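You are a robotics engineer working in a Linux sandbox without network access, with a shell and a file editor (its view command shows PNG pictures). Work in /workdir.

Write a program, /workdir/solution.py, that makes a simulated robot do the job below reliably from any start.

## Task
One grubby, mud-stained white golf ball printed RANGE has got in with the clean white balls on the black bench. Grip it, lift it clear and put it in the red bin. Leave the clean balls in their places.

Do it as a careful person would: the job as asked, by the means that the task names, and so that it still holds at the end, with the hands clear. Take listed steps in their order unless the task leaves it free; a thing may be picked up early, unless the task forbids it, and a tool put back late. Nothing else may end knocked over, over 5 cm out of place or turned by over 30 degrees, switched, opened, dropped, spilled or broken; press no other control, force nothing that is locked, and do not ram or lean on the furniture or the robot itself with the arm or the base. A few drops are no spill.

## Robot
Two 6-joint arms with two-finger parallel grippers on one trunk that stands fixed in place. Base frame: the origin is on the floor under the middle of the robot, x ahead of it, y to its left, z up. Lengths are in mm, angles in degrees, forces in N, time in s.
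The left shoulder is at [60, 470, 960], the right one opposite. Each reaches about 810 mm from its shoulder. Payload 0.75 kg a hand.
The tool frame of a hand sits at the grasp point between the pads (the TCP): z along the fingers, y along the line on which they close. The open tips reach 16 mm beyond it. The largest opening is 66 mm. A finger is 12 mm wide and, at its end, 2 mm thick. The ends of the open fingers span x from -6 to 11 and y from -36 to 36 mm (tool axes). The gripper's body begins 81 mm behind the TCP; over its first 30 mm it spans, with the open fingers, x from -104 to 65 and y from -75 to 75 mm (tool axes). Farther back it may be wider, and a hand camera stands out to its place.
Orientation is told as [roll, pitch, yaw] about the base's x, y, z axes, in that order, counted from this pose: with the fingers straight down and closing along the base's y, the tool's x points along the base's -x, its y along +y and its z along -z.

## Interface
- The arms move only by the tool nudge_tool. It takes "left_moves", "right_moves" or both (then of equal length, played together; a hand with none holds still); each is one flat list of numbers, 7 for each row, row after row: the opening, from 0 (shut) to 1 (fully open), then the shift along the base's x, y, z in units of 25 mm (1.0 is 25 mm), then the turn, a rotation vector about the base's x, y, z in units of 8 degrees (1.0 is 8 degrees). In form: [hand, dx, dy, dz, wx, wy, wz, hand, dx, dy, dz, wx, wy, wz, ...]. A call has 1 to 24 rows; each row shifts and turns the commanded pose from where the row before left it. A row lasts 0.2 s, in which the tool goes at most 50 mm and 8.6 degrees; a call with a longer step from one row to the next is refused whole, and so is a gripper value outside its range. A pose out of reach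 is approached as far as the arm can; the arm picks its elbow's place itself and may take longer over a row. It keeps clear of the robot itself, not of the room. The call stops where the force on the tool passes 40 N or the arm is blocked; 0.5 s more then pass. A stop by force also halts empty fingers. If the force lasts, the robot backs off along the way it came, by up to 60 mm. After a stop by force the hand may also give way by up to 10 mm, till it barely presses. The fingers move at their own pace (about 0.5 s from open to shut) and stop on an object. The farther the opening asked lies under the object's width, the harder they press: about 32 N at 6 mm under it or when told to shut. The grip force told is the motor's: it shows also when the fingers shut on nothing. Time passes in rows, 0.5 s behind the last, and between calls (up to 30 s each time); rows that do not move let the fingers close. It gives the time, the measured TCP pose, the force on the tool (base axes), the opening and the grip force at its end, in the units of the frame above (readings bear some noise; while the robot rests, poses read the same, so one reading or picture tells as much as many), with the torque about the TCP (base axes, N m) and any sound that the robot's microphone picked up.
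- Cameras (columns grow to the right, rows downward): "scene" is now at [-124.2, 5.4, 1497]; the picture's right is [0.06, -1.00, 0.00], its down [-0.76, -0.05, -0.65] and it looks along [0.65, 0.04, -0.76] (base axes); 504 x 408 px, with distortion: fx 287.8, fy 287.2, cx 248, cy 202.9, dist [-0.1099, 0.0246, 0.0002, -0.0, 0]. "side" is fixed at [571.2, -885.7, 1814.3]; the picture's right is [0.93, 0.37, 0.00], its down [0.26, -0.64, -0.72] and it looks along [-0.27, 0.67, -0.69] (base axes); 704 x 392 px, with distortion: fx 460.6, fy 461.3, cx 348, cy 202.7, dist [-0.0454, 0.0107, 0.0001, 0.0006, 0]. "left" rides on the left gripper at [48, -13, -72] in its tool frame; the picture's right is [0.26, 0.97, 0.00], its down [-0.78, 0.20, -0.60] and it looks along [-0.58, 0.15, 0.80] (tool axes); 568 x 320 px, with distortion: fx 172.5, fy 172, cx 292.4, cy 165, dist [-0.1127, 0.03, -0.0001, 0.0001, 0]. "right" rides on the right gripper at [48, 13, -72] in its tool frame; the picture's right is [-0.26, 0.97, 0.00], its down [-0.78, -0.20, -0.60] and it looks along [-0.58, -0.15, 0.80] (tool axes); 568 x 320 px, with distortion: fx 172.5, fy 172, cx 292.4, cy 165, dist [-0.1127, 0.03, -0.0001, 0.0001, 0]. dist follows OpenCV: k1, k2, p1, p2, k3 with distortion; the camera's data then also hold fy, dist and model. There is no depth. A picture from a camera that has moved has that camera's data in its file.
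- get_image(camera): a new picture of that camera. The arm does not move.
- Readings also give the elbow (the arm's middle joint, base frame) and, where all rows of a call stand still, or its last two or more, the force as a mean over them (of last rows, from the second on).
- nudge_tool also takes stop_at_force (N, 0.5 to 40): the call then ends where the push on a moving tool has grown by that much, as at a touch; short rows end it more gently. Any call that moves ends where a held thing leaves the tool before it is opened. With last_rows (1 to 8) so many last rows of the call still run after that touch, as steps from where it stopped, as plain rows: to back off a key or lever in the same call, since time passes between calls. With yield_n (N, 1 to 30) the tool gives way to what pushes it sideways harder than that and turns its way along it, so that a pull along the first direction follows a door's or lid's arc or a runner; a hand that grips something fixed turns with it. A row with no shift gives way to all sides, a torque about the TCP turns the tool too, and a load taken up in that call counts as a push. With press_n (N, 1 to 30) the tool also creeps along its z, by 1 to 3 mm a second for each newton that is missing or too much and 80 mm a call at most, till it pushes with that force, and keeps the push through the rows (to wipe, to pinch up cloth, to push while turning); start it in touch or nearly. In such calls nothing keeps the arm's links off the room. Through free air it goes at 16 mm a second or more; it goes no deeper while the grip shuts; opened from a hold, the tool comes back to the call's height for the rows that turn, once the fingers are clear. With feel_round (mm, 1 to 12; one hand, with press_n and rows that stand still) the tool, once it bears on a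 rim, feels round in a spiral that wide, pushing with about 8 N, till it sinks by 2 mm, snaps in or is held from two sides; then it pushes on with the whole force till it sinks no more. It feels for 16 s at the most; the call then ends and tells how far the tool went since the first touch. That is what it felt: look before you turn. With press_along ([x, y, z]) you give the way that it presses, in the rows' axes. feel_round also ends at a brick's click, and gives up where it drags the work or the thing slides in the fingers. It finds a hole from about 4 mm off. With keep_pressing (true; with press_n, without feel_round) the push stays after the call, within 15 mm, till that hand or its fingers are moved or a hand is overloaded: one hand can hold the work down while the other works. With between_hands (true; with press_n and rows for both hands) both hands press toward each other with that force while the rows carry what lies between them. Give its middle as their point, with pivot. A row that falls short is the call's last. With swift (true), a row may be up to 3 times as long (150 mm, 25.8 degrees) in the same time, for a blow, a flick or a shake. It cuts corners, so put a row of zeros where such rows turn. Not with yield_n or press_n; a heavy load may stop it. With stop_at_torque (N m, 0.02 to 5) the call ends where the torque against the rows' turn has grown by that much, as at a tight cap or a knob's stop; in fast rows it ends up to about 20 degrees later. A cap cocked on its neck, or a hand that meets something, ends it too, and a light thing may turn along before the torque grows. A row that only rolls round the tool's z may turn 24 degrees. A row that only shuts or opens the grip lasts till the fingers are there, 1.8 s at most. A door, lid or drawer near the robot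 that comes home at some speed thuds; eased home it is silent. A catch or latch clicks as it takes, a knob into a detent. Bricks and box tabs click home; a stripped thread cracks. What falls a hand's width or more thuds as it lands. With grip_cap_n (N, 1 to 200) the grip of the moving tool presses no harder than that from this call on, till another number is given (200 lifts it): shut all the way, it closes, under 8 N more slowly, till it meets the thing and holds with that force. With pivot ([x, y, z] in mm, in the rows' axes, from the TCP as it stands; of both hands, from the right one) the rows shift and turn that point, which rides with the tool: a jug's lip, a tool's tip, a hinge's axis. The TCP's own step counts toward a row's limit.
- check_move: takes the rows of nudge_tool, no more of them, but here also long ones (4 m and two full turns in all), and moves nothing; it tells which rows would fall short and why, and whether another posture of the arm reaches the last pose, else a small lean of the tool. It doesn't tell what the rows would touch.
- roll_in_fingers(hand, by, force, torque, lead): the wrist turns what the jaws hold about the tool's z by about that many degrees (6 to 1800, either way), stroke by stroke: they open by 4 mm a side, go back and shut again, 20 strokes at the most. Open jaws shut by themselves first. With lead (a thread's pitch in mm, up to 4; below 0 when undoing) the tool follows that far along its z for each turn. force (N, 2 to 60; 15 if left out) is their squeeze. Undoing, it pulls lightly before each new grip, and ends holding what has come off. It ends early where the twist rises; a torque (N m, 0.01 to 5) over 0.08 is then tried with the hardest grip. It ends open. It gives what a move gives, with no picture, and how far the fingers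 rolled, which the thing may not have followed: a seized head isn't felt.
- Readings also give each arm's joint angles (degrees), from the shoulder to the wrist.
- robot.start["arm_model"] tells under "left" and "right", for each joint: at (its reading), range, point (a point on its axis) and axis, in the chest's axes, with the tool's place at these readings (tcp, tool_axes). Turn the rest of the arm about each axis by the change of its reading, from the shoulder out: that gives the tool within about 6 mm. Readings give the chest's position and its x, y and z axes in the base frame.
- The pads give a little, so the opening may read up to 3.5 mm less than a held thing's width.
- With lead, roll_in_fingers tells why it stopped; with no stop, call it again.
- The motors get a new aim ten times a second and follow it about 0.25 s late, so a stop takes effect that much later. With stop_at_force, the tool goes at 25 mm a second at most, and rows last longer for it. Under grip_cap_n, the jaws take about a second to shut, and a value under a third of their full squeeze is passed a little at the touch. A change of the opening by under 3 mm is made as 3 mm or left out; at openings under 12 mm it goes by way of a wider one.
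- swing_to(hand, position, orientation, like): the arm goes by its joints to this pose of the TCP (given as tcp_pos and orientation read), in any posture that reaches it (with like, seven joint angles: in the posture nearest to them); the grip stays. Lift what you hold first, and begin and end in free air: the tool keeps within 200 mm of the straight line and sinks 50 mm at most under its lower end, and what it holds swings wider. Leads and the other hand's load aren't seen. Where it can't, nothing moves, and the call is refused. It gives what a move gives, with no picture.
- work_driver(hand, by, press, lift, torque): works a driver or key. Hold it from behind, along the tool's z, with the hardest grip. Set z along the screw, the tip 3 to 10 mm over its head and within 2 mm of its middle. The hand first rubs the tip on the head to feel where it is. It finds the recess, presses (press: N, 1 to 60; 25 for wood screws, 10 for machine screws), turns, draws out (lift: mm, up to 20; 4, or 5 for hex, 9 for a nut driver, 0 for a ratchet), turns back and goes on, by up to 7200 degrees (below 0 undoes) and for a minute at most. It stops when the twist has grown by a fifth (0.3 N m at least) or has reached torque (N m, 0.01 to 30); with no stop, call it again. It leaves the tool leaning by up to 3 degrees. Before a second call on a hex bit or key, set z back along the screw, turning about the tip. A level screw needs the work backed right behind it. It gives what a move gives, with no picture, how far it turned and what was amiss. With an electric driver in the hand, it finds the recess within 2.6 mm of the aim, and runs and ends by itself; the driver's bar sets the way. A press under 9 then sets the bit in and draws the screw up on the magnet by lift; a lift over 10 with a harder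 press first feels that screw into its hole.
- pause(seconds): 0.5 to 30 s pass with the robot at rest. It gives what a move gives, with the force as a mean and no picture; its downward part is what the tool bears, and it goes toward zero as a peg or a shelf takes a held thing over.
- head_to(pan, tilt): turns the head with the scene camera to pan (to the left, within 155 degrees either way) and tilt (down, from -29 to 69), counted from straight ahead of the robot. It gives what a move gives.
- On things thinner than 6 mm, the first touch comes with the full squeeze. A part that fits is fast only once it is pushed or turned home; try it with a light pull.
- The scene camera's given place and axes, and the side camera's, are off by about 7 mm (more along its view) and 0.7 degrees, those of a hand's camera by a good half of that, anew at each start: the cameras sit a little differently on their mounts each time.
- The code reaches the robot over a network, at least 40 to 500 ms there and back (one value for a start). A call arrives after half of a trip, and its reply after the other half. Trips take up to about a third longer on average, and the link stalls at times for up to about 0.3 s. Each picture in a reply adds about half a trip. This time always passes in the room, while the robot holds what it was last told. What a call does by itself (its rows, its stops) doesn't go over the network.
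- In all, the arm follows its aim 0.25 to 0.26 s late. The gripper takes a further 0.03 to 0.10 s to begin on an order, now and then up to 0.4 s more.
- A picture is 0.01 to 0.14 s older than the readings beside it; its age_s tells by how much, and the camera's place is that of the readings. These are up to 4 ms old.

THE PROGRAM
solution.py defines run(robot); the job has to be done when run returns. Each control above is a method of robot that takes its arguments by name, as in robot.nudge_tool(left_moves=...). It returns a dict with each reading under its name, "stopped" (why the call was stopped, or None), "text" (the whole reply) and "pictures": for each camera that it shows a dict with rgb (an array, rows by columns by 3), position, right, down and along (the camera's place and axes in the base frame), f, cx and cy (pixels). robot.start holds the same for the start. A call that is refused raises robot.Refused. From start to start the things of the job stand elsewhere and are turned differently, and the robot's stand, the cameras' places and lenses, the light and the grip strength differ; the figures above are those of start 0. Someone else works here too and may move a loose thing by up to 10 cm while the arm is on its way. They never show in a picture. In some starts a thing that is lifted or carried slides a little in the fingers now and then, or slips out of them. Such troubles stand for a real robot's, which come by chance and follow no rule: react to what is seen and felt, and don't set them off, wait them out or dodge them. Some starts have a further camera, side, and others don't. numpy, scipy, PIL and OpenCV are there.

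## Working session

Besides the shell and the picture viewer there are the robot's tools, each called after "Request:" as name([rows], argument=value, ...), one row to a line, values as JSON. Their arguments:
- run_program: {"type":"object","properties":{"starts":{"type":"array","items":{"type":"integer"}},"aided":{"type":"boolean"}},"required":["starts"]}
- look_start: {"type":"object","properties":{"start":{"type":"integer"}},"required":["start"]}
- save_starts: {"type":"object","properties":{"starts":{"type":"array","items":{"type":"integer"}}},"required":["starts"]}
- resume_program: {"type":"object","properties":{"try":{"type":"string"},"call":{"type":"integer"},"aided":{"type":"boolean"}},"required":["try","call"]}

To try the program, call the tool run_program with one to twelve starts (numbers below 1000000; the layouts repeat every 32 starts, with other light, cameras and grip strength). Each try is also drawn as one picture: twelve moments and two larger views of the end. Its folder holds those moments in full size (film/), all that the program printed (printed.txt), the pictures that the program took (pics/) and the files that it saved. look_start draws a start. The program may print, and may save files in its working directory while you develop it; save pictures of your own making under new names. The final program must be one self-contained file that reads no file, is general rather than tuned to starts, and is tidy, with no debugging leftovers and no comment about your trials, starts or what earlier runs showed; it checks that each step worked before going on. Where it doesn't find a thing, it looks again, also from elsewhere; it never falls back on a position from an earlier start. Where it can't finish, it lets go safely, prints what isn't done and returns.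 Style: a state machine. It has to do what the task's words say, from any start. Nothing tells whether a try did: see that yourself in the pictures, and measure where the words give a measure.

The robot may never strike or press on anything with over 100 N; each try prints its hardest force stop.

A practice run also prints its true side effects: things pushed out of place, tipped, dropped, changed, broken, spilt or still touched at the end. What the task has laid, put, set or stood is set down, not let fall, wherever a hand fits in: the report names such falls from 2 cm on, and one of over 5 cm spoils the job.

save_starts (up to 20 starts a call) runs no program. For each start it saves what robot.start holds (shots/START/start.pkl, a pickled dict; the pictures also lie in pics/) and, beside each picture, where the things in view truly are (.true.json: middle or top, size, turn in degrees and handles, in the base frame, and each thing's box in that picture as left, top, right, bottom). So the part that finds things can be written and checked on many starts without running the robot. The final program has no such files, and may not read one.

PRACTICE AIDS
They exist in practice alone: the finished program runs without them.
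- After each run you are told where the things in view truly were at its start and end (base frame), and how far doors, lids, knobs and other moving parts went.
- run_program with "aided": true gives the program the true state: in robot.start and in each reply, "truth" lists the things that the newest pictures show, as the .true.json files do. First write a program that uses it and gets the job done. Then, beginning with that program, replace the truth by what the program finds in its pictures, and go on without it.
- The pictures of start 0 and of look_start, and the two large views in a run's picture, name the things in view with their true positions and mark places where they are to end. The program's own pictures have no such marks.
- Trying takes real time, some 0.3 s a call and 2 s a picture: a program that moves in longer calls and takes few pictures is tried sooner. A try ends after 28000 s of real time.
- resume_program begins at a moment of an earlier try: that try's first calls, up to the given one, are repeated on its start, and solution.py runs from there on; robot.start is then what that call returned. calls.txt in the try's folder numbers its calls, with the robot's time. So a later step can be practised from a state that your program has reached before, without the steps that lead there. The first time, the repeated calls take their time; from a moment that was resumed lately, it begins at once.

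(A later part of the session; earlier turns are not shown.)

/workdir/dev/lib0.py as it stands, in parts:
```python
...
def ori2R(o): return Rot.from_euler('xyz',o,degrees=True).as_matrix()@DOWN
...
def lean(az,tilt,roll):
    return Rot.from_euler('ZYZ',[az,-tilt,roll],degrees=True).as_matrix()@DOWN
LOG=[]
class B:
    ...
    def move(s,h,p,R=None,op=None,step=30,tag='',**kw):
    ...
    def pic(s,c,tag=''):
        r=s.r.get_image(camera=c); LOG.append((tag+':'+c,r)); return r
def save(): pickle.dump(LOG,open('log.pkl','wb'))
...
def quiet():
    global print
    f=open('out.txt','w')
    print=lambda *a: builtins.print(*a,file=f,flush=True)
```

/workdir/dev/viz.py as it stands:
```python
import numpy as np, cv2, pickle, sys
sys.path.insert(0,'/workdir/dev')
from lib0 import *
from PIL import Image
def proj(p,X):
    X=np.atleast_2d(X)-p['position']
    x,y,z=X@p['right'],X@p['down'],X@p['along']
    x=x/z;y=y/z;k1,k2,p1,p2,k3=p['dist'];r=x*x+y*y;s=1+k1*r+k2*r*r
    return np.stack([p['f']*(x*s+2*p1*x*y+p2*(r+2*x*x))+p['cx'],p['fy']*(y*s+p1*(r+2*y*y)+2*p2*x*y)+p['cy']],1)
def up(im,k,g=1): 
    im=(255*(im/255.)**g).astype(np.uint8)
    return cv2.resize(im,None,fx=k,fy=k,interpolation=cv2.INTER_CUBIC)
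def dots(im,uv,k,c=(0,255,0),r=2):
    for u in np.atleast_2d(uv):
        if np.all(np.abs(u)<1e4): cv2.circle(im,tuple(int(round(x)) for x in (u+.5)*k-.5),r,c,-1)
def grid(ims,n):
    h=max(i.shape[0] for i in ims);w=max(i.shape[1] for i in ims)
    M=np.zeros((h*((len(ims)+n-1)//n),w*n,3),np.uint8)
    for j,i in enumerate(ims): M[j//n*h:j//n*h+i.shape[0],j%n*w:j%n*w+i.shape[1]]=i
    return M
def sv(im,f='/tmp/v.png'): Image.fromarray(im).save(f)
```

```bash
cd /workdir; cat > /tmp/c.py <<'E'
import sys; sys.path.insert(0,'/workdir/dev')
from viz import *
ims=[]
for s in (2,5):
  L=pickle.load(open(f'runs/003_start{s}/log.pkl','rb'))
  for tag,r in L:
    if 'right_tcp_pos' in r: last=r
    if tag in('op1.0:right','op0.4:right','op1.0:left'):
        h=tag.split(':')[1]
        p=r['pictures'][h]; k=1.4; im=up(p['rgb'],k,.7)
        t=np.array(last[h+'_tcp_pos']);R=ori2R(last[h+'_orientation']);w=last[h+'_width']
        print(s,h,((p['position']-t)@R).round(1),(p['right']@R).round(3),(p['along']@R).round(3),p['cx'],p['cy'],p['dist'])
        X=np.array([[x,y*w/2,16] for x in(-6,6) for y in(-1,1)])
        dots(im,proj(p,X@R.T+t),k); ims.append(im)
sv(grid([ims[i] for i in (0,3,1,4,2,5)],2))
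E
python3 /tmp/c.py
```

```text
2 left [ 48.5 -12.4 -72. ] [ 0.255  0.967 -0.001] [-0.577  0.153  0.802] 292.4 165.0 [-1.127e-01  3.000e-02 -1.000e-04  1.000e-04  0.000e+00]
2 right [ 48.   12.6 -72.9] [-0.255  0.967 -0.001] [-0.577 -0.152  0.803] 292.4 165.0 [-1.127e-01  3.000e-02 -1.000e-04  1.000e-04  0.000e+00]
2 right [ 48.   12.4 -73. ] [-0.255  0.967  0.001] [-0.576 -0.152  0.804] 292.4 165.0 [-1.127e-01  3.000e-02 -1.000e-04  1.000e-04  0.000e+00]
5 left [ 48.6 -12.4 -72.5] [ 0.256  0.967 -0.001] [-0.577  0.153  0.802] 292.4 165.0 [-1.127e-01  3.000e-02 -1.000e-04  1.000e-04  0.000e+00]
5 right [ 47.9  12.6 -73. ] [-0.256  0.967  0.001] [-0.576 -0.153  0.803] 292.4 165.0 [-1.127e-01  3.000e-02 -1.000e-04  1.000e-04  0.000e+00]
5 right [ 48.   12.7 -72.8] [-0.255  0.967  0.   ] [-0.576 -0.152  0.803] 292.4 165.0 [-1.127e-01  3.000e-02 -1.000e-04  1.000e-04  0.000e+00]
```

View /tmp/v.png

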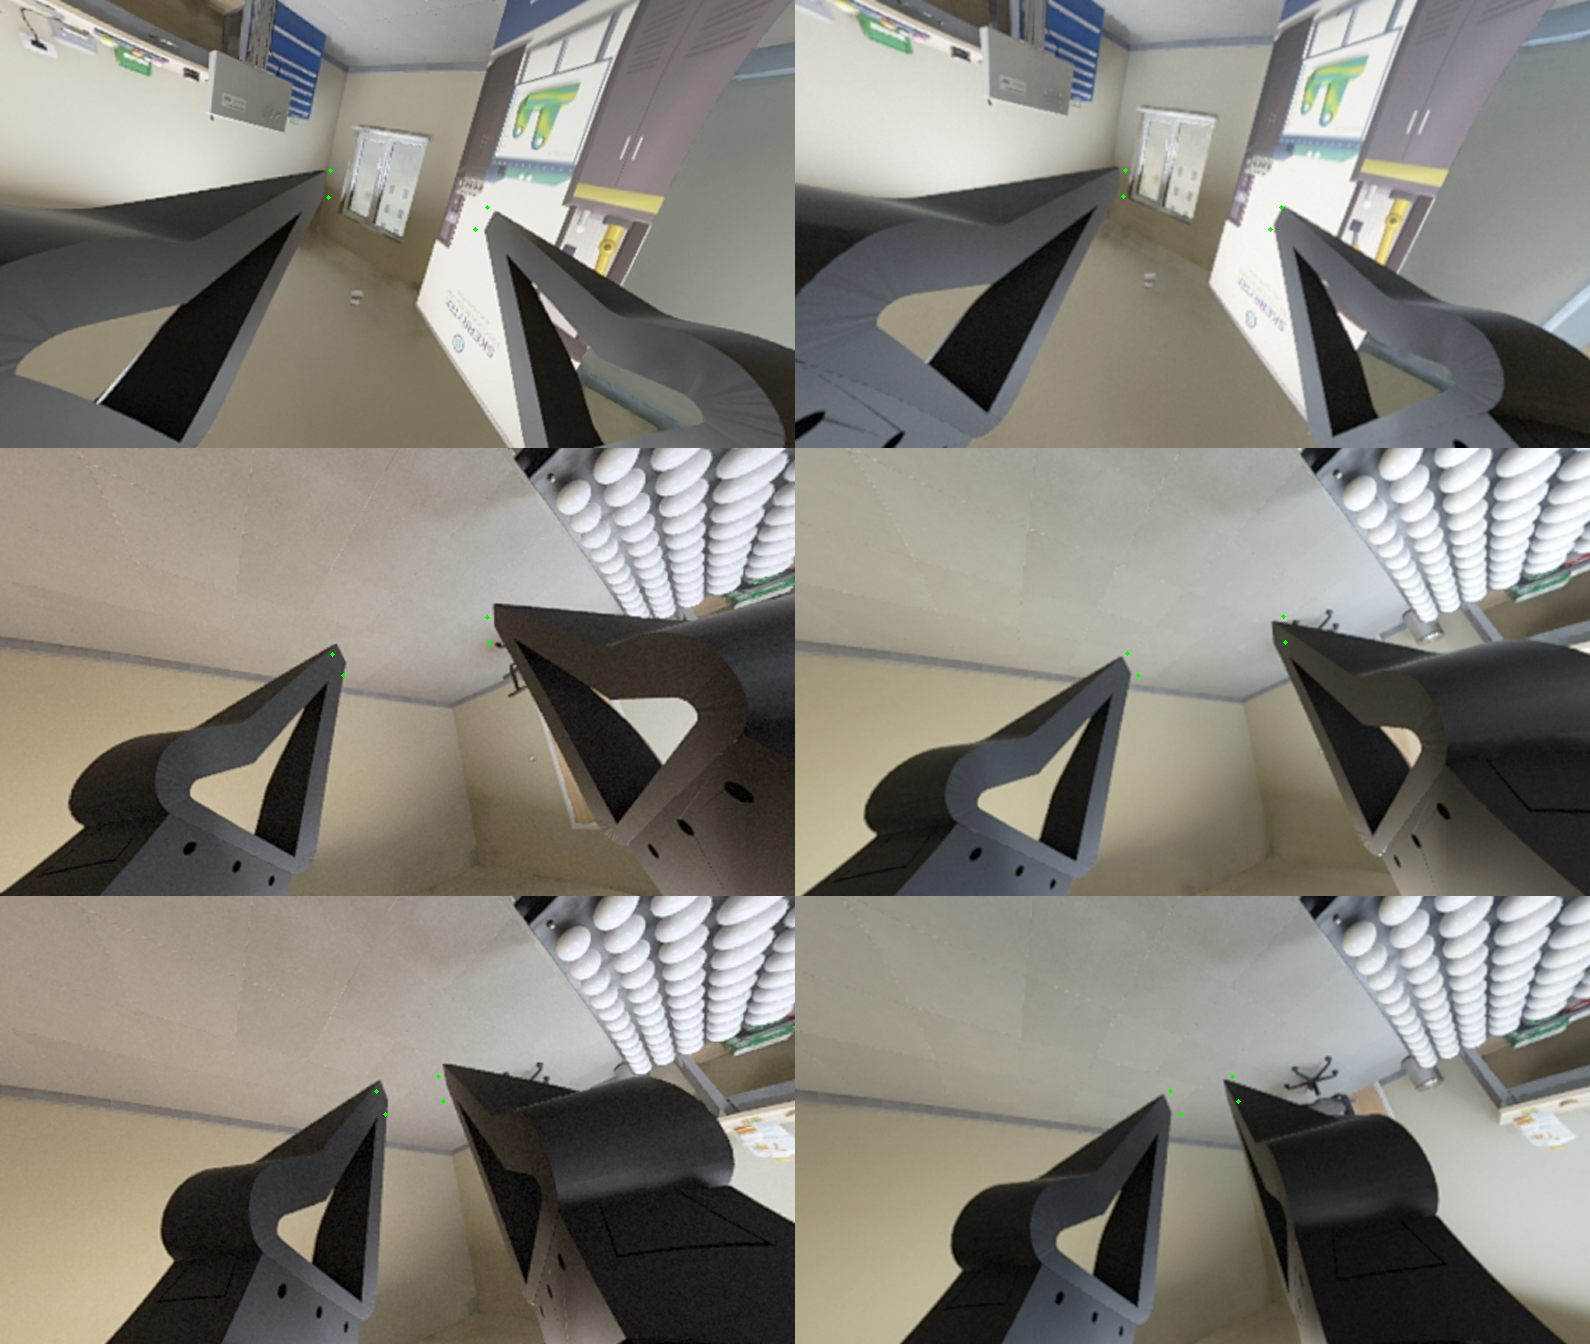

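```bash
cd /workdir; cat > dev/fing.py <<'E'
import sys; sys.path.insert(0,'/workdir/dev')
from viz import *
from scipy.optimize import least_squares as ls
from scipy.ndimage import map_coordinates as mc
np.set_printoptions(suppress=True,precision=2,linewidth=150)
def toolcam(r,p,h):
    t=np.array(r[h+'_tcp_pos']);R=ori2R(r[h+'_orientation'])
    q=dict(p);q['position']=(p['position']-t)@R
    for k in('right','down','along'):q[k]=p[k]@R
    return q
def adj(p,d):
    q=dict(p);q['position']=p['position']+d[:3];R=Rot.from_rotvec(d[3:],degrees=True).as_matrix()
    for k in('right','down','along'):q[k]=R@p[k]
    return q
D={}
for s in (2,3,5,9):
  for tag,r in pickle.load(open(f'runs/003_start{s}/log.pkl','rb')):
    if 'right_tcp_pos' in r: last=r
    if tag.startswith('op') and tag[2:5] in('1.0','0.8','0.6','0.4'):
        h=tag.split(':')[1]; c=toolcam(last,r['pictures'][h],h); c['position']=np.array([48,13 if h=='right' else -13,-72.])
        D.setdefault((s,h),[]).append((c,last[h+'_width']))
def pts(X,s,w): return np.atleast_2d(X)*[1,s,1]+[0,s*w/2,0]
obs=[(0,-1,448,[(336,644),(345,663),(314,862),(327,683),(295,858),(205,735),(193,797)]),(0,1,448,[(495,604),(495,626),(607,838),(516,640),(619,822),(655,620),(696,725)]),(3,-1,896,[(381,1081),(388,1103),(376,1305),(376,1119),(362,1302),(290,1163),(280,1243)])]
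X0=np.array([[8,0,16],[-3,0,16],[-25,4,-48],[0,1,-8],[-19,4,-54],[16,22,-30],[18,4,-54.]])
def f(v):
    X=v[6:].reshape(-1,3);o=[v[3:6]*2,((X[0]+X[1])/2-[2.5,0,16])[[0,2]]*10]
    for i,s,oy,U in obs:
        c,w=D[2,'right'][i]; o.append((proj(adj(c,v[:6]),pts(X,s,w))-((np.array(U)-[0,oy]+.5)/1.4-.5)).ravel())
    return np.concatenate(o)
r=ls(f,np.r_[np.zeros(6),X0.ravel()],loss='soft_l1');X=r.x[6:].reshape(-1,3);print(r.x[:6],X,np.abs(r.fun).max())
Ls=X[[[0,1],[1,2],[3,4],[0,5],[4,6]]]
T=np.linspace(.15,.85,8)
def samp(Ls,w):
    P=(Ls[:,:1]+(Ls[:,1:]-Ls[:,:1])*T[:,None]).reshape(-1,3);Dd=np.repeat(Ls[:,1]-Ls[:,0],len(T),0)*.01
    return np.vstack([pts(P,s,w) for s in(-1,1)]),np.vstack([pts(P+Dd,s,w) for s in(-1,1)])
def uvn(c,Ls,w):
    P,Q=samp(Ls,w);u=proj(c,P);t=proj(c,Q)-u;t/=np.linalg.norm(t,axis=1)[:,None];return u,t[:,::-1]*[1,-1]
def gray(c,s): return cv2.GaussianBlur(np.sqrt(c['rgb'].astype(np.float32).mean(2)),(0,0),s)
def coarse(V,Ls):
    G=[np.gradient(gray(c,2.5)) for c,w in V]
    def sc(d):
        t=0
        for (c,w),g in zip(V,G):
            u,n=uvn(adj(c,np.r_[d,0,0,0]),Ls,w);gx=mc(g[1],u.T[::-1],order=1);gy=mc(g[0],u.T[::-1],order=1)
            t+=((np.abs(gx*n[:,0]+gy*n[:,1])-np.abs(gx*n[:,1]-gy*n[:,0]))/(np.hypot(gx,gy)+.3)).mean()
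        return t
    rs=np.random.RandomState(0);m=np.zeros(3);C=np.eye(3)*16
    for it in range(5):
        S=rs.multivariate_normal(m,C,300 if it==0 else 80);v=np.array([sc(d) for d in S]);E=S[np.argsort(-v)[:10]];m=E.mean(0);C=np.cov(E.T)*1.5+.02*np.eye(3)
    return np.r_[m,0,0,0]
def meas(V,Ls,d,rch):
    M=[]
    for c,w in V:
        g=cv2.GaussianBlur(c['rgb'].astype(np.float32).mean(2),(0,0),.8);u,n=uvn(adj(c,d),Ls,w);o=np.arange(-rch,rch+.01,.1)
        S=u[:,None]+n[:,None]*o[:,None]
        pr=np.abs(mc(g,(S+n[:,None]*.7).T[::-1],order=3,mode='nearest')-mc(g,(S-n[:,None]*.7).T[::-1],order=3,mode='nearest')).T
        k=pr.argmax(1);ok=(k>0)&(k<len(o)-1)&(pr.max(1)>4)&(u>3).all(1)&(u<[564,316]).all(1)
        M.append((u+n*o[k][:,None],n*ok[:,None]))
    return M
def res(V,M,Ls,d): return np.concatenate([((proj(adj(c,d),samp(Ls,w)[0])-u)*n).sum(1) for (c,w),(u,n) in zip(V,M)]+[d[:3]/10,d[3:]/.6])
K=list(D);ds=np.array([coarse(D[k][::3],Ls) for k in K]);print(ds)
for rch in(5,3,2):
    Ms=[meas(D[k],Ls,d,rch) for k,d in zip(K,ds)];L0=Ls.copy()
    def f(v):
        L=v[:30].reshape(5,2,3);return np.concatenate([res(D[k],M,L,d) for k,M,d in zip(K,Ms,v[30:].reshape(-1,6))]+[(L-L0).ravel()*.1])
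    r=ls(f,np.r_[Ls.ravel(),ds.ravel()],loss='soft_l1',f_scale=.4,max_nfev=15);Ls=r.x[:30].reshape(5,2,3);ds=r.x[30:].reshape(-1,6);print(np.median(np.abs(r.fun)),np.percentile(np.abs(r.fun),90))
print(Ls.reshape(5,6),ds,ds.mean(0),sep='\n')
pickle.dump((Ls,dict(zip(K,ds))),open('dev/fing.pkl','wb'))
al=[]
for i in range(20):
    s=pickle.load(open(f'shots/{i}/start.pkl','rb'))
    for h in('left','right'):
        c=toolcam(s,s['pictures'][h],h);c['position']=np.array([48,13 if h=='right' else -13,-72.]);V=[(c,66)];d=coarse(V,Ls)
        for rch in(4,2):
            M=meas(V,Ls,d,rch);r=ls(lambda d:res(V,M,Ls,d),d,loss='soft_l1',f_scale=.4);d=r.x
        al.append(d)
        if (i,h) in K: print(i,h,d-ds[K.index((i,h))])
al=np.array(al);print(al.mean(0),al.std(0),np.abs(al).max(0))
E
time python3 dev/fing.py
```

```text
[-2.8  -2.39 -1.08  0.32 -0.    1.01] [[  6.8    0.21  17.15]
 [ -1.8   -0.58  14.85]
 [-28.58   7.32 -52.31]
 [  0.97   1.59  -2.08]
 [-18.4    6.81 -53.61]
 [ 20.11  11.5  -39.97]
 [ 15.22   6.71 -54.45]] 9.785451135990058
[[-2.68  0.96  9.    0.    0.    0.  ]
 [-3.38 -3.56 -1.35  0.    0.    0.  ]
 [-8.25  0.58  0.46  0.    0.    0.  ]
 [ 1.49  0.7  -4.85  0.    0.    0.  ]
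 [-2.36  2.29  4.67  0.    0.    0.  ]
 [ 1.57  3.59 -1.72  0.    0.    0.  ]
 [ 0.05  7.06  1.86  0.    0.    0.  ]
 [-4.42  0.91  0.88  0.    0.    0.  ]]
0.14885061864950638 0.5943803531155794
0.13221545800953885 0.46857093269951655
0.11540200943497861 0.4018763510893319
[[ 15.25   0.98  17.87   5.65   0.06  16.65]
 [  0.99  -0.84  24.27 -26.49   6.8  -51.09]
 [  3.66   1.28   4.64 -18.93   7.58 -57.94]
 [  2.98  -6.66  38.64  18.49  25.7  -37.27]
 [-24.09   7.3  -55.05   4.91   7.42 -55.18]]
[[-0.51  0.42  7.83 -0.28  0.07  0.15]
 [-0.72 -2.62 -2.3   0.21 -0.54  0.46]
 [-5.99  0.42 -0.86  0.04 -0.21  0.31]
 [ 4.32  0.96 -6.21 -0.1  -0.31 -0.07]
 [ 0.25  1.65  3.45 -0.29  0.02  0.12]
 [ 4.03  3.6  -3.3   0.06  0.12 -0.51]
 [ 2.7   6.42  0.16 -0.29  0.26 -0.01]
 [-2.73  0.95 -0.84 -0.45  0.25  0.01]]
[ 0.17  1.47 -0.26 -0.14 -0.04  0.06]
2 left [ 0.07  0.1   0.12  0.1  -0.15  0.08]
2 right [-0.05 -0.05 -0.05 -0.04  0.08 -0.08]
3 left [ 0.02 -0.08 -0.    0.01  0.02 -0.06]
3 right [-0.09  0.06 -0.11  0.11  0.09  0.01]
5 left [ 0.13  0.24  0.16  0.16 -0.16  0.21]
5 right [-0.05  0.3   0.24  0.17 -0.05  0.16]
9 left [ 0.21  0.06  0.23  0.11 -0.16 -0.12]
9 right [ 0.05  0.46  0.27  0.2  -0.21  0.23]
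[ 0.18  0.04 -0.09 -0.01 -0.03 -0.02] [3.37 2.96 3.83 0.25 0.23 0.25] [8.15 6.58 8.51 0.86 0.58 0.73]
real	0m20.239s
user	0m24.157s
sys	0m0.196s
```

```bash
cd /workdir; cat dev/lib0.py > solution.py; cat >> solution.py <<'E'
def run(robot):
    quiet()
    b=B(robot)
    try:
        T=robot.start['truth']; ball=np.array(T[0]['centre']); bn=np.array([x for x in T if 'bin' in x['name']][0]['centre'])
        LOG.append(('h',robot.head_to(pan=0,tilt=42))); b.pic('scene','s0')
        R=lean(33,34,22)
        b.move('right',[380,-330,1200],R)
        for d in (150,95,55):
            b.move('right',ball-R[:,2]*d,R,op=.82,tag='ap%d'%d); b.move('right',ball-R[:,2]*d,tag='ap%d'%d); b.pic('right','ap%d'%d)
        b.move('right',ball-R[:,2]*230,R)
        for h,s in (('right',-1),('left',1)):
            sh=np.array([60,470*s,960.]); v=(bn-sh)[:2]; dist=np.linalg.norm(v); az=np.degrees(np.arctan2(v[1],v[0]))
            for rr,z,tilt,roll in ((480,1130,15,0),(560,1080,20,45),(560,1080,20,-45)):
                p=np.r_[sh[:2]+v/dist*min(rr,dist-(90 if roll==0 else 20)),z]
                b.move(h,p,lean(az,tilt,roll)); b.move(h,p,tag='bin'); b.pic(h,'bin')
            b.move(h,[300,470*s,1180],lean(0,10,0))
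        b.pic('scene','s1')
    finally: save()
E
```

```text
(no output)
```

Request:
run_program(starts=[1,3,4,5,6,8,10,12,13,15,16,18], aided=true)

```text
start 1: the program ran to its end; ended at 44 s after 34 calls; force stops 0; side effects: none; picture: runs/005_start1/film.png
truly, at the start (base frame, mm): golf ball middle [661.0, -208.0, 945.0], turned 92.0 degrees; reject bin middle [572.0, 80.0, 962.0], turned -87.0 degrees; golf ball middle [661.0, 487.0, 945.0], turned -124.0 degrees; golf ball middle [661.0, 436.0, 945.0], turned 41.0 degrees; golf ball middle [661.0, 539.0, 945.0], turned 48.0 degrees; golf ball middle [661.0, 385.0, 945.0], turned -161.0 degrees; golf ball middle [661.0, 590.0, 945.0], turned 90.0 degrees; golf ball middle [661.0, 333.0, 945.0], turned -79.0 degrees
truly, at the end (base frame, mm): golf ball middle [661.0, -208.0, 945.0], turned 92.0 degrees; reject bin middle [572.0, 80.0, 962.0], turned -87.0 degrees; golf ball middle [661.0, 487.0, 945.0], turned -124.0 degrees; golf ball middle [661.0, 436.0, 945.0], turned 41.0 degrees; golf ball middle [661.0, -465.0, 945.0], turned 5.0 degrees; golf ball middle [661.0, 539.0, 945.0], turned 48.0 degrees; golf ball middle [661.0, -516.0, 945.0], turned 119.0 degrees; golf ball middle [661.0, -413.0, 945.0], turned -52.0 degrees; golf ball middle [661.0, 385.0, 945.0], turned -161.0 degrees; golf ball middle [661.0, -567.0, 945.0], turned -130.0 degrees; golf ball middle [661.0, 590.0, 945.0], turned 90.0 degrees; golf ball middle [661.0, -362.0, 945.0], turned 159.0 degrees; golf ball middle [661.0, 333.0, 945.0], turned -79.0 degrees

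start 3: the program ran to its end; ended at 42 s after 34 calls; force stops 0; side effects: none; picture: runs/005_start3/film.png
truly, at the start (base frame, mm): golf ball middle [661.0, -158.0, 945.0], turned 92.0 degrees; reject bin middle [497.0, 79.0, 962.0], turned 44.0 degrees; golf ball middle [661.0, -466.0, 945.0], turned 119.0 degrees; golf ball middle [661.0, 486.0, 945.0], turned 41.0 degrees; golf ball middle [661.0, 435.0, 945.0], turned -161.0 degrees; golf ball middle [661.0, -517.0, 945.0], turned -130.0 degrees; golf ball middle [661.0, -415.0, 945.0], turned 5.0 degrees; golf ball middle [661.0, 537.0, 945.0], turned -124.0 degrees; golf ball middle [661.0, 383.0, 945.0], turned -79.0 degrees; golf ball middle [661.0, -569.0, 945.0], turned 88.0 degrees; golf ball middle [661.0, -363.0, 945.0], turned -52.0 degrees; golf ball middle [661.0, 589.0, 945.0], turned 48.0 degrees; golf ball middle [661.0, -620.0, 945.0], turned 103.0 degrees; golf ball middle [661.0, -312.0, 945.0], turned 159.0 degrees
truly, at the end (base frame, mm): golf ball middle [661.0, -158.0, 945.0], turned 92.0 degrees; reject bin middle [497.0, 79.0, 962.0], turned 44.0 degrees; golf ball middle [661.0, 486.0, 945.0], turned 41.0 degrees; golf ball middle [661.0, -466.0, 945.0], turned 119.0 degrees; golf ball middle [661.0, 435.0, 945.0], turned -161.0 degrees; golf ball middle [661.0, -517.0, 945.0], turned -130.0 degrees; golf ball middle [661.0, -415.0, 945.0], turned 5.0 degrees; golf ball middle [661.0, 537.0, 945.0], turned -124.0 degrees; golf ball middle [661.0, 383.0, 945.0], turned -79.0 degrees; golf ball middle [661.0, -569.0, 945.0], turned 88.0 degrees; golf ball middle [661.0, -363.0, 945.0], turned -52.0 degrees; golf ball middle [661.0, 589.0, 945.0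], turned 48.0 degrees

start 4: the program ran to its end; ended at 40 s after 34 calls; force stops 0; side effects: none; picture: runs/005_start4/film.png
truly, at the start (base frame, mm): golf ball middle [611.0, -158.0, 945.0], turned 92.0 degrees; reject bin middle [362.0, 192.0, 962.0], turned 159.0 degrees; golf ball middle [611.0, 486.0, 945.0], turned 41.0 degrees; golf ball middle [611.0, -466.0, 945.0], turned 119.0 degrees; golf ball middle [611.0, 435.0, 945.0], turned -161.0 degrees; golf ball middle [611.0, -517.0, 945.0], turned -130.0 degrees; golf ball middle [611.0, -415.0, 945.0], turned 5.0 degrees; golf ball middle [611.0, 537.0, 945.0], turned -124.0 degrees; golf ball middle [611.0, 383.0, 945.0], turned -79.0 degrees; golf ball middle [611.0, -569.0, 945.0], turned 88.0 degrees; golf ball middle [611.0, -363.0, 945.0], turned -52.0 degrees; golf ball middle [611.0, 589.0, 945.0], turned 48.0 degrees; golf ball middle [611.0, -620.0, 945.0], turned 103.0 degrees; golf ball middle [611.0, -312.0, 945.0], turned 159.0 degrees; golf ball middle [611.0, 640.0, 945.0], turned 90.0 degrees; golf ball middle [662.0, 486.0, 945.0], turned 142.0 degrees
truly, at the end (base frame, mm): golf ball middle [611.0, -158.0, 945.0], turned 92.0 degrees; reject bin middle [362.0, 192.0, 962.0], turned 159.0 degrees; golf ball middle [611.0, 486.0, 945.0], turned 41.0 degrees; golf ball middle [611.0, 435.0, 945.0], turned -161.0 degrees; golf ball middle [611.0, -466.0, 945.0], turned 119.0 degrees; golf ball middle [611.0, -517.0, 945.0], turned -130.0 degrees; golf ball middle [611.0, -415.0, 945.0], turned 5.0 degrees; golf ball middle [611.0, 537.0, 945.0], turned -124.0 degrees; golf ball middle [611.0, 383.0, 945.0], turned -79.0 degrees; golf ball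 middle [611.0, -569.0, 945.0], turned 88.0 degrees; golf ball middle [611.0, -363.0, 945.0], turned -52.0 degrees; golf ball middle [611.0, 589.0, 945.0], turned 48.0 degrees; golf ball middle [611.0, -620.0, 945.0], turned 103.0 degrees; golf ball middle [611.0, -312.0, 945.0], turned 159.0 degrees; golf ball middle [611.0, 640.0, 945.0], turned 90.0 degrees; golf ball middle [662.0, 486.0, 945.0], turned 142.0 degrees

start 5: the program ran to its end; ended at 47 s after 34 calls; force stops 0; side effects: none; picture: runs/005_start5/film.png
truly, at the start (base frame, mm): golf ball middle [611.0, -158.0, 945.0], turned 92.0 degrees; reject bin middle [494.0, 22.0, 962.0], turned -53.0 degrees; golf ball middle [611.0, -466.0, 945.0], turned 119.0 degrees; golf ball middle [611.0, 486.0, 945.0], turned 41.0 degrees; golf ball middle [611.0, 435.0, 945.0], turned -161.0 degrees; golf ball middle [611.0, -517.0, 945.0], turned -130.0 degrees; golf ball middle [611.0, -415.0, 945.0], turned 5.0 degrees; golf ball middle [611.0, 537.0, 945.0], turned -124.0 degrees; golf ball middle [611.0, 383.0, 945.0], turned -79.0 degrees; golf ball middle [611.0, -569.0, 945.0], turned 88.0 degrees; golf ball middle [611.0, -363.0, 945.0], turned -52.0 degrees; golf ball middle [611.0, 589.0, 945.0], turned 48.0 degrees; golf ball middle [611.0, -620.0, 945.0], turned 103.0 degrees; golf ball middle [611.0, -312.0, 945.0], turned 159.0 degrees; golf ball middle [611.0, 640.0, 945.0], turned 90.0 degrees; golf ball middle [662.0, -466.0, 945.0], turned 27.0 degrees
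truly, at the end (base frame, mm): golf ball middle [611.0, -158.0, 945.0], turned 92.0 degrees; reject bin middle [494.0, 22.0, 962.0], turned -53.0 degrees; golf ball middle [611.0, 486.0, 945.0], turned 41.0 degrees; golf ball middle [611.0, -466.0, 945.0], turned 119.0 degrees; golf ball middle [611.0, 435.0, 945.0], turned -161.0 degrees; golf ball middle [611.0, -517.0, 945.0], turned -130.0 degrees; golf ball middle [611.0, -415.0, 945.0], turned 5.0 degrees; golf ball middle [611.0, 537.0, 945.0], turned -124.0 degrees; golf ball middle [611.0, 383.0, 945.0], turned -79.0 degrees; golf ball middle [611.0, -569.0, 945.0], turned 88.0 degrees; golf ball middle [611.0, -363.0, 945.0], turned -52.0 degrees; golf ball middle [611.0, 589.0, 945.0], turned 48.0 degrees; golf ball middle [611.0, -620.0, 945.0], turned 103.0 degrees; golf ball middle [611.0, -312.0, 945.0], turned 159.0 degrees; golf ball middle [611.0, 640.0, 945.0], turned 90.0 degrees; golf ball middle [662.0, 486.0, 945.0], turned 142.0 degrees

start 6: the program ran to its end; ended at 51 s after 34 calls; force stops 0; side effects: none; picture: runs/005_start6/film.png
truly, at the start (base frame, mm): golf ball middle [611.0, -158.0, 945.0], turned 92.0 degrees; reject bin middle [530.0, 86.0, 962.0], turned 29.0 degrees; golf ball middle [611.0, -466.0, 945.0], turned 119.0 degrees; golf ball middle [611.0, 486.0, 945.0], turned 41.0 degrees; golf ball middle [611.0, 435.0, 945.0], turned -161.0 degrees; golf ball middle [611.0, -517.0, 945.0], turned -130.0 degrees; golf ball middle [611.0, -415.0, 945.0], turned 5.0 degrees; golf ball middle [611.0, 537.0, 945.0], turned -124.0 degrees; golf ball middle [611.0, 383.0, 945.0], turned -79.0 degrees; golf ball middle [611.0, -569.0, 945.0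], turned 88.0 degrees; golf ball middle [611.0, -363.0, 945.0], turned -52.0 degrees; golf ball middle [611.0, 589.0, 945.0], turned 48.0 degrees; golf ball middle [611.0, -620.0, 945.0], turned 103.0 degrees; golf ball middle [611.0, -312.0, 945.0], turned 159.0 degrees; golf ball middle [611.0, 640.0, 945.0], turned 90.0 degrees; golf ball middle [662.0, -466.0, 945.0], turned 27.0 degrees
truly, at the end (base frame, mm): golf ball middle [611.0, -158.0, 945.0], turned 92.0 degrees; reject bin middle [530.0, 86.0, 962.0], turned 29.0 degrees; golf ball middle [611.0, 486.0, 945.0], turned 41.0 degrees; golf ball middle [611.0, 435.0, 945.0], turned -161.0 degrees; golf ball middle [611.0, -466.0, 945.0], turned 119.0 degrees; golf ball middle [611.0, -517.0, 945.0], turned -130.0 degrees; golf ball middle [611.0, 537.0, 945.0], turned -124.0 degrees; golf ball middle [611.0, -415.0, 945.0], turned 5.0 degrees; golf ball middle [611.0, 383.0, 945.0], turned -79.0 degrees; golf ball middle [611.0, -569.0, 945.0], turned 88.0 degrees; golf ball middle [611.0, -363.0, 945.0], turned -52.0 degrees; golf ball middle [611.0, 589.0, 945.0], turned 48.0 degrees; golf ball middle [611.0, -620.0, 945.0], turned 103.0 degrees; golf ball middle [611.0, -312.0, 945.0], turned 159.0 degrees; golf ball middle [611.0, 640.0, 945.0], turned 90.0 degrees; golf ball middle [662.0, 486.0, 945.0], turned 142.0 degrees

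start 8: the program ran to its end; ended at 39 s after 34 calls; force stops 0; side effects: none; picture: runs/005_start8/film.png
truly, at the start (base frame, mm): golf ball middle [611.0, -258.0, 945.0], turned 92.0 degrees; reject bin middle [511.0, 28.0, 962.0], turned 4.0 degrees; golf ball middle [611.0, -463.0, 945.0], turned -52.0 degrees; golf ball middle [611.0, 489.0, 945.0], turned 48.0 degrees; golf ball middle [611.0, 437.0, 945.0], turned -124.0 degrees; golf ball middle [611.0, -515.0, 945.0], turned 5.0 degrees; golf ball middle [611.0, -412.0, 945.0], turned 159.0 degrees; golf ball middle [611.0, 540.0, 945.0], turned 90.0 degrees; golf ball middle [611.0, 386.0, 945.0], turned 41.0 degrees; golf ball middle [611.0, -566.0, 945.0], turned 119.0 degrees; golf ball middle [611.0, -361.0, 945.0], turned 146.0 degrees; golf ball middle [611.0, 592.0, 945.0], turned -77.0 degrees; golf ball middle [611.0, 335.0, 945.0], turned -161.0 degrees; golf ball middle [611.0, -617.0, 945.0], turned -130.0 degrees; golf ball middle [611.0, -309.0, 945.0], turned -128.0 degrees; golf ball middle [611.0, 643.0, 945.0], turned -55.0 degrees
truly, at the end (base frame, mm): golf ball middle [611.0, -258.0, 945.0], turned 92.0 degrees; reject bin middle [511.0, 28.0, 962.0], turned 4.0 degrees; golf ball middle [611.0, -463.0, 945.0], turned -52.0 degrees; golf ball middle [611.0, -515.0, 945.0], turned 5.0 degrees; golf ball middle [611.0, -412.0, 945.0], turned 159.0 degrees; golf ball middle [611.0, 489.0, 945.0], turned 48.0 degrees; golf ball middle [611.0, 437.0, 945.0], turned -124.0 degrees; golf ball middle [611.0, 540.0, 945.0], turned 90.0 degrees; golf ball middle [611.0, -566.0, 945.0], turned 119.0 degrees; golf ball middle [611.0, 386.0, 945.0],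 turned 41.0 degrees; golf ball middle [611.0, -361.0, 945.0], turned 146.0 degrees; golf ball middle [611.0, 592.0, 945.0], turned -77.0 degrees; golf ball middle [611.0, 335.0, 945.0], turned -161.0 degrees; golf ball middle [611.0, -617.0, 945.0], turned -130.0 degrees; golf ball middle [611.0, -309.0, 945.0], turned -128.0 degrees; golf ball middle [611.0, 643.0, 945.0], turned -55.0 degrees

start 10: the program ran to its end; ended at 45 s after 34 calls; force stops 0; side effects: none; picture: runs/005_start10/film.png
truly, at the start (base frame, mm): golf ball middle [611.0, -158.0, 945.0], turned 92.0 degrees; reject bin middle [482.0, 109.0, 962.0], turned -109.0 degrees; golf ball middle [611.0, -466.0, 945.0], turned 119.0 degrees; golf ball middle [611.0, 486.0, 945.0], turned 41.0 degrees; golf ball middle [611.0, 435.0, 945.0], turned -161.0 degrees; golf ball middle [611.0, -517.0, 945.0], turned -130.0 degrees; golf ball middle [611.0, -415.0, 945.0], turned 5.0 degrees; golf ball middle [611.0, 537.0, 945.0], turned -124.0 degrees; golf ball middle [611.0, 383.0, 945.0], turned -79.0 degrees; golf ball middle [611.0, -569.0, 945.0], turned 88.0 degrees; golf ball middle [611.0, -363.0, 945.0], turned -52.0 degrees; golf ball middle [611.0, 589.0, 945.0], turned 48.0 degrees; golf ball middle [611.0, -620.0, 945.0], turned 103.0 degrees; golf ball middle [611.0, -312.0, 945.0], turned 159.0 degrees; golf ball middle [611.0, 640.0, 945.0], turned 90.0 degrees; golf ball middle [662.0, -466.0, 945.0], turned 27.0 degrees
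truly, at the end (base frame, mm): golf ball middle [611.0, -158.0, 945.0], turned 92.0 degrees; reject bin middle [482.0, 109.0, 962.0], turned -109.0 degrees; golf ball middle [611.0, 486.0, 945.0], turned 41.0 degrees; golf ball middle [611.0, 435.0, 945.0], turned -161.0 degrees; golf ball middle [611.0, -466.0, 945.0], turned 119.0 degrees; golf ball middle [611.0, 537.0, 945.0], turned -124.0 degrees; golf ball middle [611.0, -517.0, 945.0], turned -130.0 degrees; golf ball middle [611.0, -415.0, 945.0], turned 5.0 degrees; golf ball middle [611.0, 383.0, 945.0], turned -79.0 degrees; golf ball middle [611.0, -569.0, 945.0], turned 88.0 degrees; golf ball middle [611.0, 589.0, 945.0], turned 48.0 degrees; golf ball middle [611.0, -363.0, 945.0], turned -52.0 degrees; golf ball middle [611.0, -620.0, 945.0], turned 103.0 degrees; golf ball middle [611.0, 640.0, 945.0], turned 90.0 degrees; golf ball middle [611.0, -312.0, 945.0], turned 159.0 degrees; golf ball middle [662.0, 486.0, 945.0], turned 142.0 degrees

start 12: the program ran to its end; ended at 50 s after 34 calls; force stops 0; side effects: none; picture: runs/005_start12/film.png
truly, at the start (base frame, mm): golf ball middle [661.0, -308.0, 945.0], turned 92.0 degrees; reject bin middle [472.0, 61.0, 962.0], turned -59.0 degrees; golf ball middle [661.0, 490.0, 945.0], turned 90.0 degrees; golf ball middle [661.0, 439.0, 945.0], turned 48.0 degrees; golf ball middle [661.0, 542.0, 945.0], turned -77.0 degrees; golf ball middle [661.0, 387.0, 945.0], turned -124.0 degrees; golf ball middle [661.0, 593.0, 945.0], turned -55.0 degrees; golf ball middle [661.0, 336.0, 945.0], turned 41.0 degrees
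truly, at the end (base frame, mm): golf ball middle [661.0, -308.0, 945.0], turned 92.0 degrees; reject bin middle [471.0, -17.0, 963.0], turned -61.0 degrees; golf ball middle [661.0, 490.0, 945.0], turned 90.0 degrees; golf ball middle [661.0, 439.0, 945.0], turned 48.0 degrees; golf ball middle [661.0, -462.0, 945.0], turned 159.0 degrees; golf ball middle [661.0, -513.0, 945.0], turned -52.0 degrees; golf ball middle [661.0, -411.0, 945.0], turned 146.0 degrees; golf ball middle [661.0, 542.0, 945.0], turned -77.0 degrees; golf ball middle [661.0, 387.0, 945.0], turned -124.0 degrees; golf ball middle [661.0, -565.0, 945.0], turned 5.0 degrees; golf ball middle [661.0, -359.0, 945.0], turned -128.0 degrees; golf ball middle [661.0, 593.0, 945.0], turned -55.0 degrees; golf ball middle [661.0, 336.0, 945.0], turned 41.0 degrees

start 13: the program ran to its end; ended at 47 s after 34 calls; force stops 0; side effects: none; picture: runs/005_start13/film.png
truly, at the start (base frame, mm): golf ball middle [611.0, -158.0, 945.0], turned 92.0 degrees; reject bin middle [647.0, 70.0, 962.0], turned 90.0 degrees; golf ball middle [611.0, 486.0, 945.0], turned 41.0 degrees; golf ball middle [611.0, -466.0, 945.0], turned 119.0 degrees; golf ball middle [611.0, 435.0, 945.0], turned -161.0 degrees; golf ball middle [611.0, -517.0, 945.0], turned -130.0 degrees; golf ball middle [611.0, -415.0, 945.0], turned 5.0 degrees; golf ball middle [611.0, 537.0, 945.0], turned -124.0 degrees; golf ball middle [611.0, 383.0, 945.0], turned -79.0 degrees; golf ball middle [611.0, -569.0, 945.0], turned 88.0 degrees; golf ball middle [611.0, -363.0, 945.0], turned -52.0 degrees; golf ball middle [611.0, 589.0, 945.0], turned 48.0 degrees; golf ball middle [611.0, -620.0, 945.0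], turned 103.0 degrees; golf ball middle [611.0, -312.0, 945.0], turned 159.0 degrees; golf ball middle [611.0, 640.0, 945.0], turned 90.0 degrees; golf ball middle [662.0, 486.0, 945.0], turned 142.0 degrees
truly, at the end (base frame, mm): golf ball middle [611.0, -158.0, 945.0], turned 92.0 degrees; reject bin middle [647.0, 70.0, 962.0], turned 90.0 degrees; golf ball middle [611.0, 486.0, 945.0], turned 41.0 degrees; golf ball middle [611.0, 435.0, 945.0], turned -161.0 degrees; golf ball middle [611.0, -466.0, 945.0], turned 119.0 degrees; golf ball middle [611.0, 537.0, 945.0], turned -124.0 degrees; golf ball middle [611.0, -517.0, 945.0], turned -130.0 degrees; golf ball middle [611.0, -415.0, 945.0], turned 5.0 degrees; golf ball middle [611.0, 383.0, 945.0], turned -79.0 degrees; golf ball middle [611.0, -569.0, 945.0], turned 88.0 degrees; golf ball middle [611.0, 589.0, 945.0], turned 48.0 degrees; golf ball middle [611.0, -363.0, 945.0], turned -52.0 degrees; golf ball middle [611.0, -620.0, 945.0], turned 103.0 degrees; golf ball middle [611.0, -312.0, 945.0], turned 159.0 degrees; golf ball middle [611.0, 640.0, 945.0], turned 90.0 degrees; golf ball middle [662.0, 486.0, 945.0], turned 142.0 degrees

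start 15: the program ran to its end; ended at 43 s after 34 calls; force stops 0; side effects: none; picture: runs/005_start15/film.png
truly, at the start (base frame, mm): golf ball middle [611.0, -108.0, 945.0], turned 92.0 degrees; reject bin middle [453.0, 94.0, 962.0], turned 129.0 degrees; golf ball middle [611.0, -467.0, 945.0], turned -130.0 degrees; golf ball middle [611.0, 485.0, 945.0], turned -161.0 degrees; golf ball middle [611.0, 433.0, 945.0], turned -79.0 degrees; golf ball middle [611.0, -519.0, 945.0], turned 88.0 degrees; golf ball middle [611.0, -416.0, 945.0], turned 119.0 degrees; golf ball middle [611.0, 536.0, 945.0], turned 41.0 degrees; golf ball middle [611.0, -570.0, 945.0], turned 103.0 degrees; golf ball middle [611.0, -365.0, 945.0], turned 5.0 degrees; golf ball middle [611.0, 587.0, 945.0], turned -124.0 degrees; golf ball middle [611.0, -313.0, 945.0], turned -52.0 degrees; golf ball middle [611.0, 639.0, 945.0], turned 48.0 degrees; golf ball middle [662.0, 485.0, 945.0], turned 140.0 degrees; golf ball middle [662.0, -467.0, 945.0], turned -95.0 degrees; golf ball middle [662.0, 433.0, 945.0], turned -163.0 degrees
truly, at the end (base frame, mm): golf ball middle [611.0, -108.0, 945.0], turned 92.0 degrees; reject bin middle [453.0, 94.0, 962.0], turned 129.0 degrees; golf ball middle [611.0, 485.0, 945.0], turned -161.0 degrees; golf ball middle [611.0, 433.0, 945.0], turned -79.0 degrees; golf ball middle [611.0, -467.0, 945.0], turned -130.0 degrees; golf ball middle [611.0, -519.0, 945.0], turned 88.0 degrees; golf ball middle [611.0, 536.0, 945.0], turned 41.0 degrees; golf ball middle [611.0, -416.0, 945.0], turned 119.0 degrees; golf ball middle [611.0, -570.0, 945.0], turned 103.0 degrees; golf ball middle [611.0, -365.0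, 945.0], turned 5.0 degrees; golf ball middle [611.0, 587.0, 945.0], turned -124.0 degrees; golf ball middle [611.0, -313.0, 945.0], turned -52.0 degrees; golf ball middle [611.0, 639.0, 945.0], turned 48.0 degrees; golf ball middle [662.0, 485.0, 945.0], turned 140.0 degrees; golf ball middle [662.0, 433.0, 945.0], turned -163.0 degrees; golf ball middle [662.0, -467.0, 945.0], turned -95.0 degrees

start 16: the program ran to its end; ended at 58 s after 34 calls; force stops 0; side effects: none; picture: runs/005_start16/film.png
truly, at the start (base frame, mm): golf ball middle [611.0, -158.0, 945.0], turned 92.0 degrees; reject bin middle [374.0, -27.0, 962.0], turned -117.0 degrees; golf ball middle [610.0, 486.0, 945.0], turned 41.0 degrees; golf ball middle [610.0, 435.0, 945.0], turned -161.0 degrees; golf ball middle [610.0, 538.0, 945.0], turned -124.0 degrees; golf ball middle [610.0, 384.0, 945.0], turned -79.0 degrees; golf ball middle [610.0, 589.0, 945.0], turned 48.0 degrees; golf ball middle [610.0, 640.0, 945.0], turned 90.0 degrees; golf ball middle [611.0, -209.0, 945.0], turned -128.0 degrees; golf ball middle [662.0, 486.0, 945.0], turned 142.0 degrees; golf ball middle [662.0, 435.0, 945.0], turned 140.0 degrees; golf ball middle [611.0, -260.0, 945.0], turned 146.0 degrees; golf ball middle [662.0, 538.0, 945.0], turned 46.0 degrees; golf ball middle [662.0, 384.0, 945.0], turned -163.0 degrees; golf ball middle [611.0, -312.0, 945.0], turned 159.0 degrees; golf ball middle [662.0, 589.0, 945.0], turned -170.0 degrees
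truly, at the end (base frame, mm): golf ball middle [611.0, -158.0, 945.0], turned 92.0 degrees; reject bin middle [374.0, -27.0, 962.0], turned -117.0 degrees; golf ball middle [610.0, 486.0, 945.0], turned 41.0 degrees; golf ball middle [610.0, 435.0, 945.0], turned -161.0 degrees; golf ball middle [611.0, -466.0, 945.0], turned 119.0 degrees; golf ball middle [610.0, 538.0, 945.0], turned -124.0 degrees; golf ball middle [611.0, -517.0, 945.0], turned -130.0 degrees; golf ball middle [611.0, -414.0, 945.0], turned 5.0 degrees; golf ball middle [610.0, 384.0, 945.0], turned -79.0 degrees; golf ball middle [611.0, -568.0, 945.0], turned 88.0 degrees; golf ball middle [610.0, 589.0, 945.0], turned 48.0 degrees; golf ball middle [611.0, -363.0, 945.0], turned -52.0 degrees; golf ball middle [611.0, -620.0, 945.0], turned 103.0 degrees; golf ball middle [611.0, -312.0, 945.0], turned 159.0 degrees; golf ball middle [610.0, 640.0, 945.0], turned 90.0 degrees; golf ball middle [662.0, 486.0, 945.0], turned 142.0 degrees

start 18: the program ran to its end; ended at 46 s after 34 calls; force stops 0; side effects: none; picture: runs/005_start18/film.png
truly, at the start (base frame, mm): golf ball middle [661.0, -158.0, 945.0], turned 92.0 degrees; reject bin middle [465.0, 25.0, 962.0], turned 30.0 degrees; golf ball middle [661.0, -466.0, 945.0], turned 119.0 degrees; golf ball middle [661.0, 486.0, 945.0], turned 41.0 degrees; golf ball middle [661.0, 435.0, 945.0], turned -161.0 degrees; golf ball middle [661.0, -517.0, 945.0], turned -130.0 degrees; golf ball middle [661.0, -415.0, 945.0], turned 5.0 degrees; golf ball middle [661.0, 537.0, 945.0], turned -124.0 degrees; golf ball middle [661.0, 383.0, 945.0], turned -79.0 degrees; golf ball middle [661.0, -569.0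, 945.0], turned 88.0 degrees; golf ball middle [661.0, -363.0, 945.0], turned -52.0 degrees; golf ball middle [661.0, 589.0, 945.0], turned 48.0 degrees; golf ball middle [661.0, -620.0, 945.0], turned 103.0 degrees; golf ball middle [661.0, -312.0, 945.0], turned 159.0 degrees
truly, at the end (base frame, mm): golf ball middle [661.0, -158.0, 945.0], turned 92.0 degrees; reject bin middle [465.0, 25.0, 962.0], turned 30.0 degrees; golf ball middle [661.0, 486.0, 945.0], turned 41.0 degrees; golf ball middle [661.0, 435.0, 945.0], turned -161.0 degrees; golf ball middle [661.0, -466.0, 945.0], turned 119.0 degrees; golf ball middle [661.0, -517.0, 945.0], turned -130.0 degrees; golf ball middle [661.0, -415.0, 945.0], turned 5.0 degrees; golf ball middle [661.0, 537.0, 945.0], turned -124.0 degrees; golf ball middle [661.0, 383.0, 945.0], turned -79.0 degrees; golf ball middle [661.0, -569.0, 945.0], turned 88.0 degrees; golf ball middle [661.0, -363.0, 945.0], turned -52.0 degrees; golf ball middle [661.0, 589.0, 945.0], turned 48.0 degrees
```

```bash
cd /workdir; cat > /tmp/c.py <<'E'
import sys; sys.path.insert(0,'/workdir/dev')
from viz import *
ims=[];ims2=[]
for s in (1,5,12,18):
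  L=pickle.load(open(f'runs/005_start{s}/log.pkl','rb'))
  for tag,r in L:
    if s==12 and 't' in r: print(tag,r['t'],[x['centre'] for x in r['truth'] if 'bin' in x['name']],end=';')
    if tag.startswith('ap') and ':' in tag: ims.append(r['pictures']['right']['rgb'])
    if tag.startswith('bin:') and s in(5,18): ims2.append(r['pictures'][tag[4:]]['rgb'])
sv(grid(ims,3));sv(grid(ims2,3),'/tmp/w.png')
E
python3 /tmp/c.py
```

```text
start 0.0 [[472.0, 61.0, 962.0]];h 1.3 [[472.0, 61.0, 962.0]]; 5.4 [[472.0, 61.0, 962.0]];ap150 8.0 [[472.0, 61.0, 962.0]];ap150 8.9 [[472.0, 61.0, 962.0]];ap95 10.6 [[472.0, 61.0, 962.0]];ap95 11.5 [[472.0, 61.0, 962.0]];ap55 13.2 [[472.0, 61.0, 962.0]];ap55 14.3 [[472.0, 61.0, 962.0]]; 16.6 [[472.0, 61.0, 962.0]]; 19.8 [[472.0, 61.0, 962.0]];bin 20.8 [[472.0, 61.0, 962.0]]; 23.2 [[471.0, -17.0, 963.0]];bin 24.2 [[471.0, -17.0, 963.0]]; 27.9 [[471.0, -17.0, 963.0]];bin 28.9 [[471.0, -17.0, 963.0]]; 33.3 [[471.0, -17.0, 963.0]]; 36.6 [[471.0, -17.0, 963.0]];bin 37.6 [[471.0, -17.0, 963.0]]; 40.0 [[471.0, -17.0, 963.0]];bin 41.0 [[471.0, -17.0, 963.0]]; 44.7 [[471.0, -17.0, 963.0]];bin 45.7 [[471.0, -17.0, 963.0]]; 49.9 [[471.0, -17.0, 963.0]];
```

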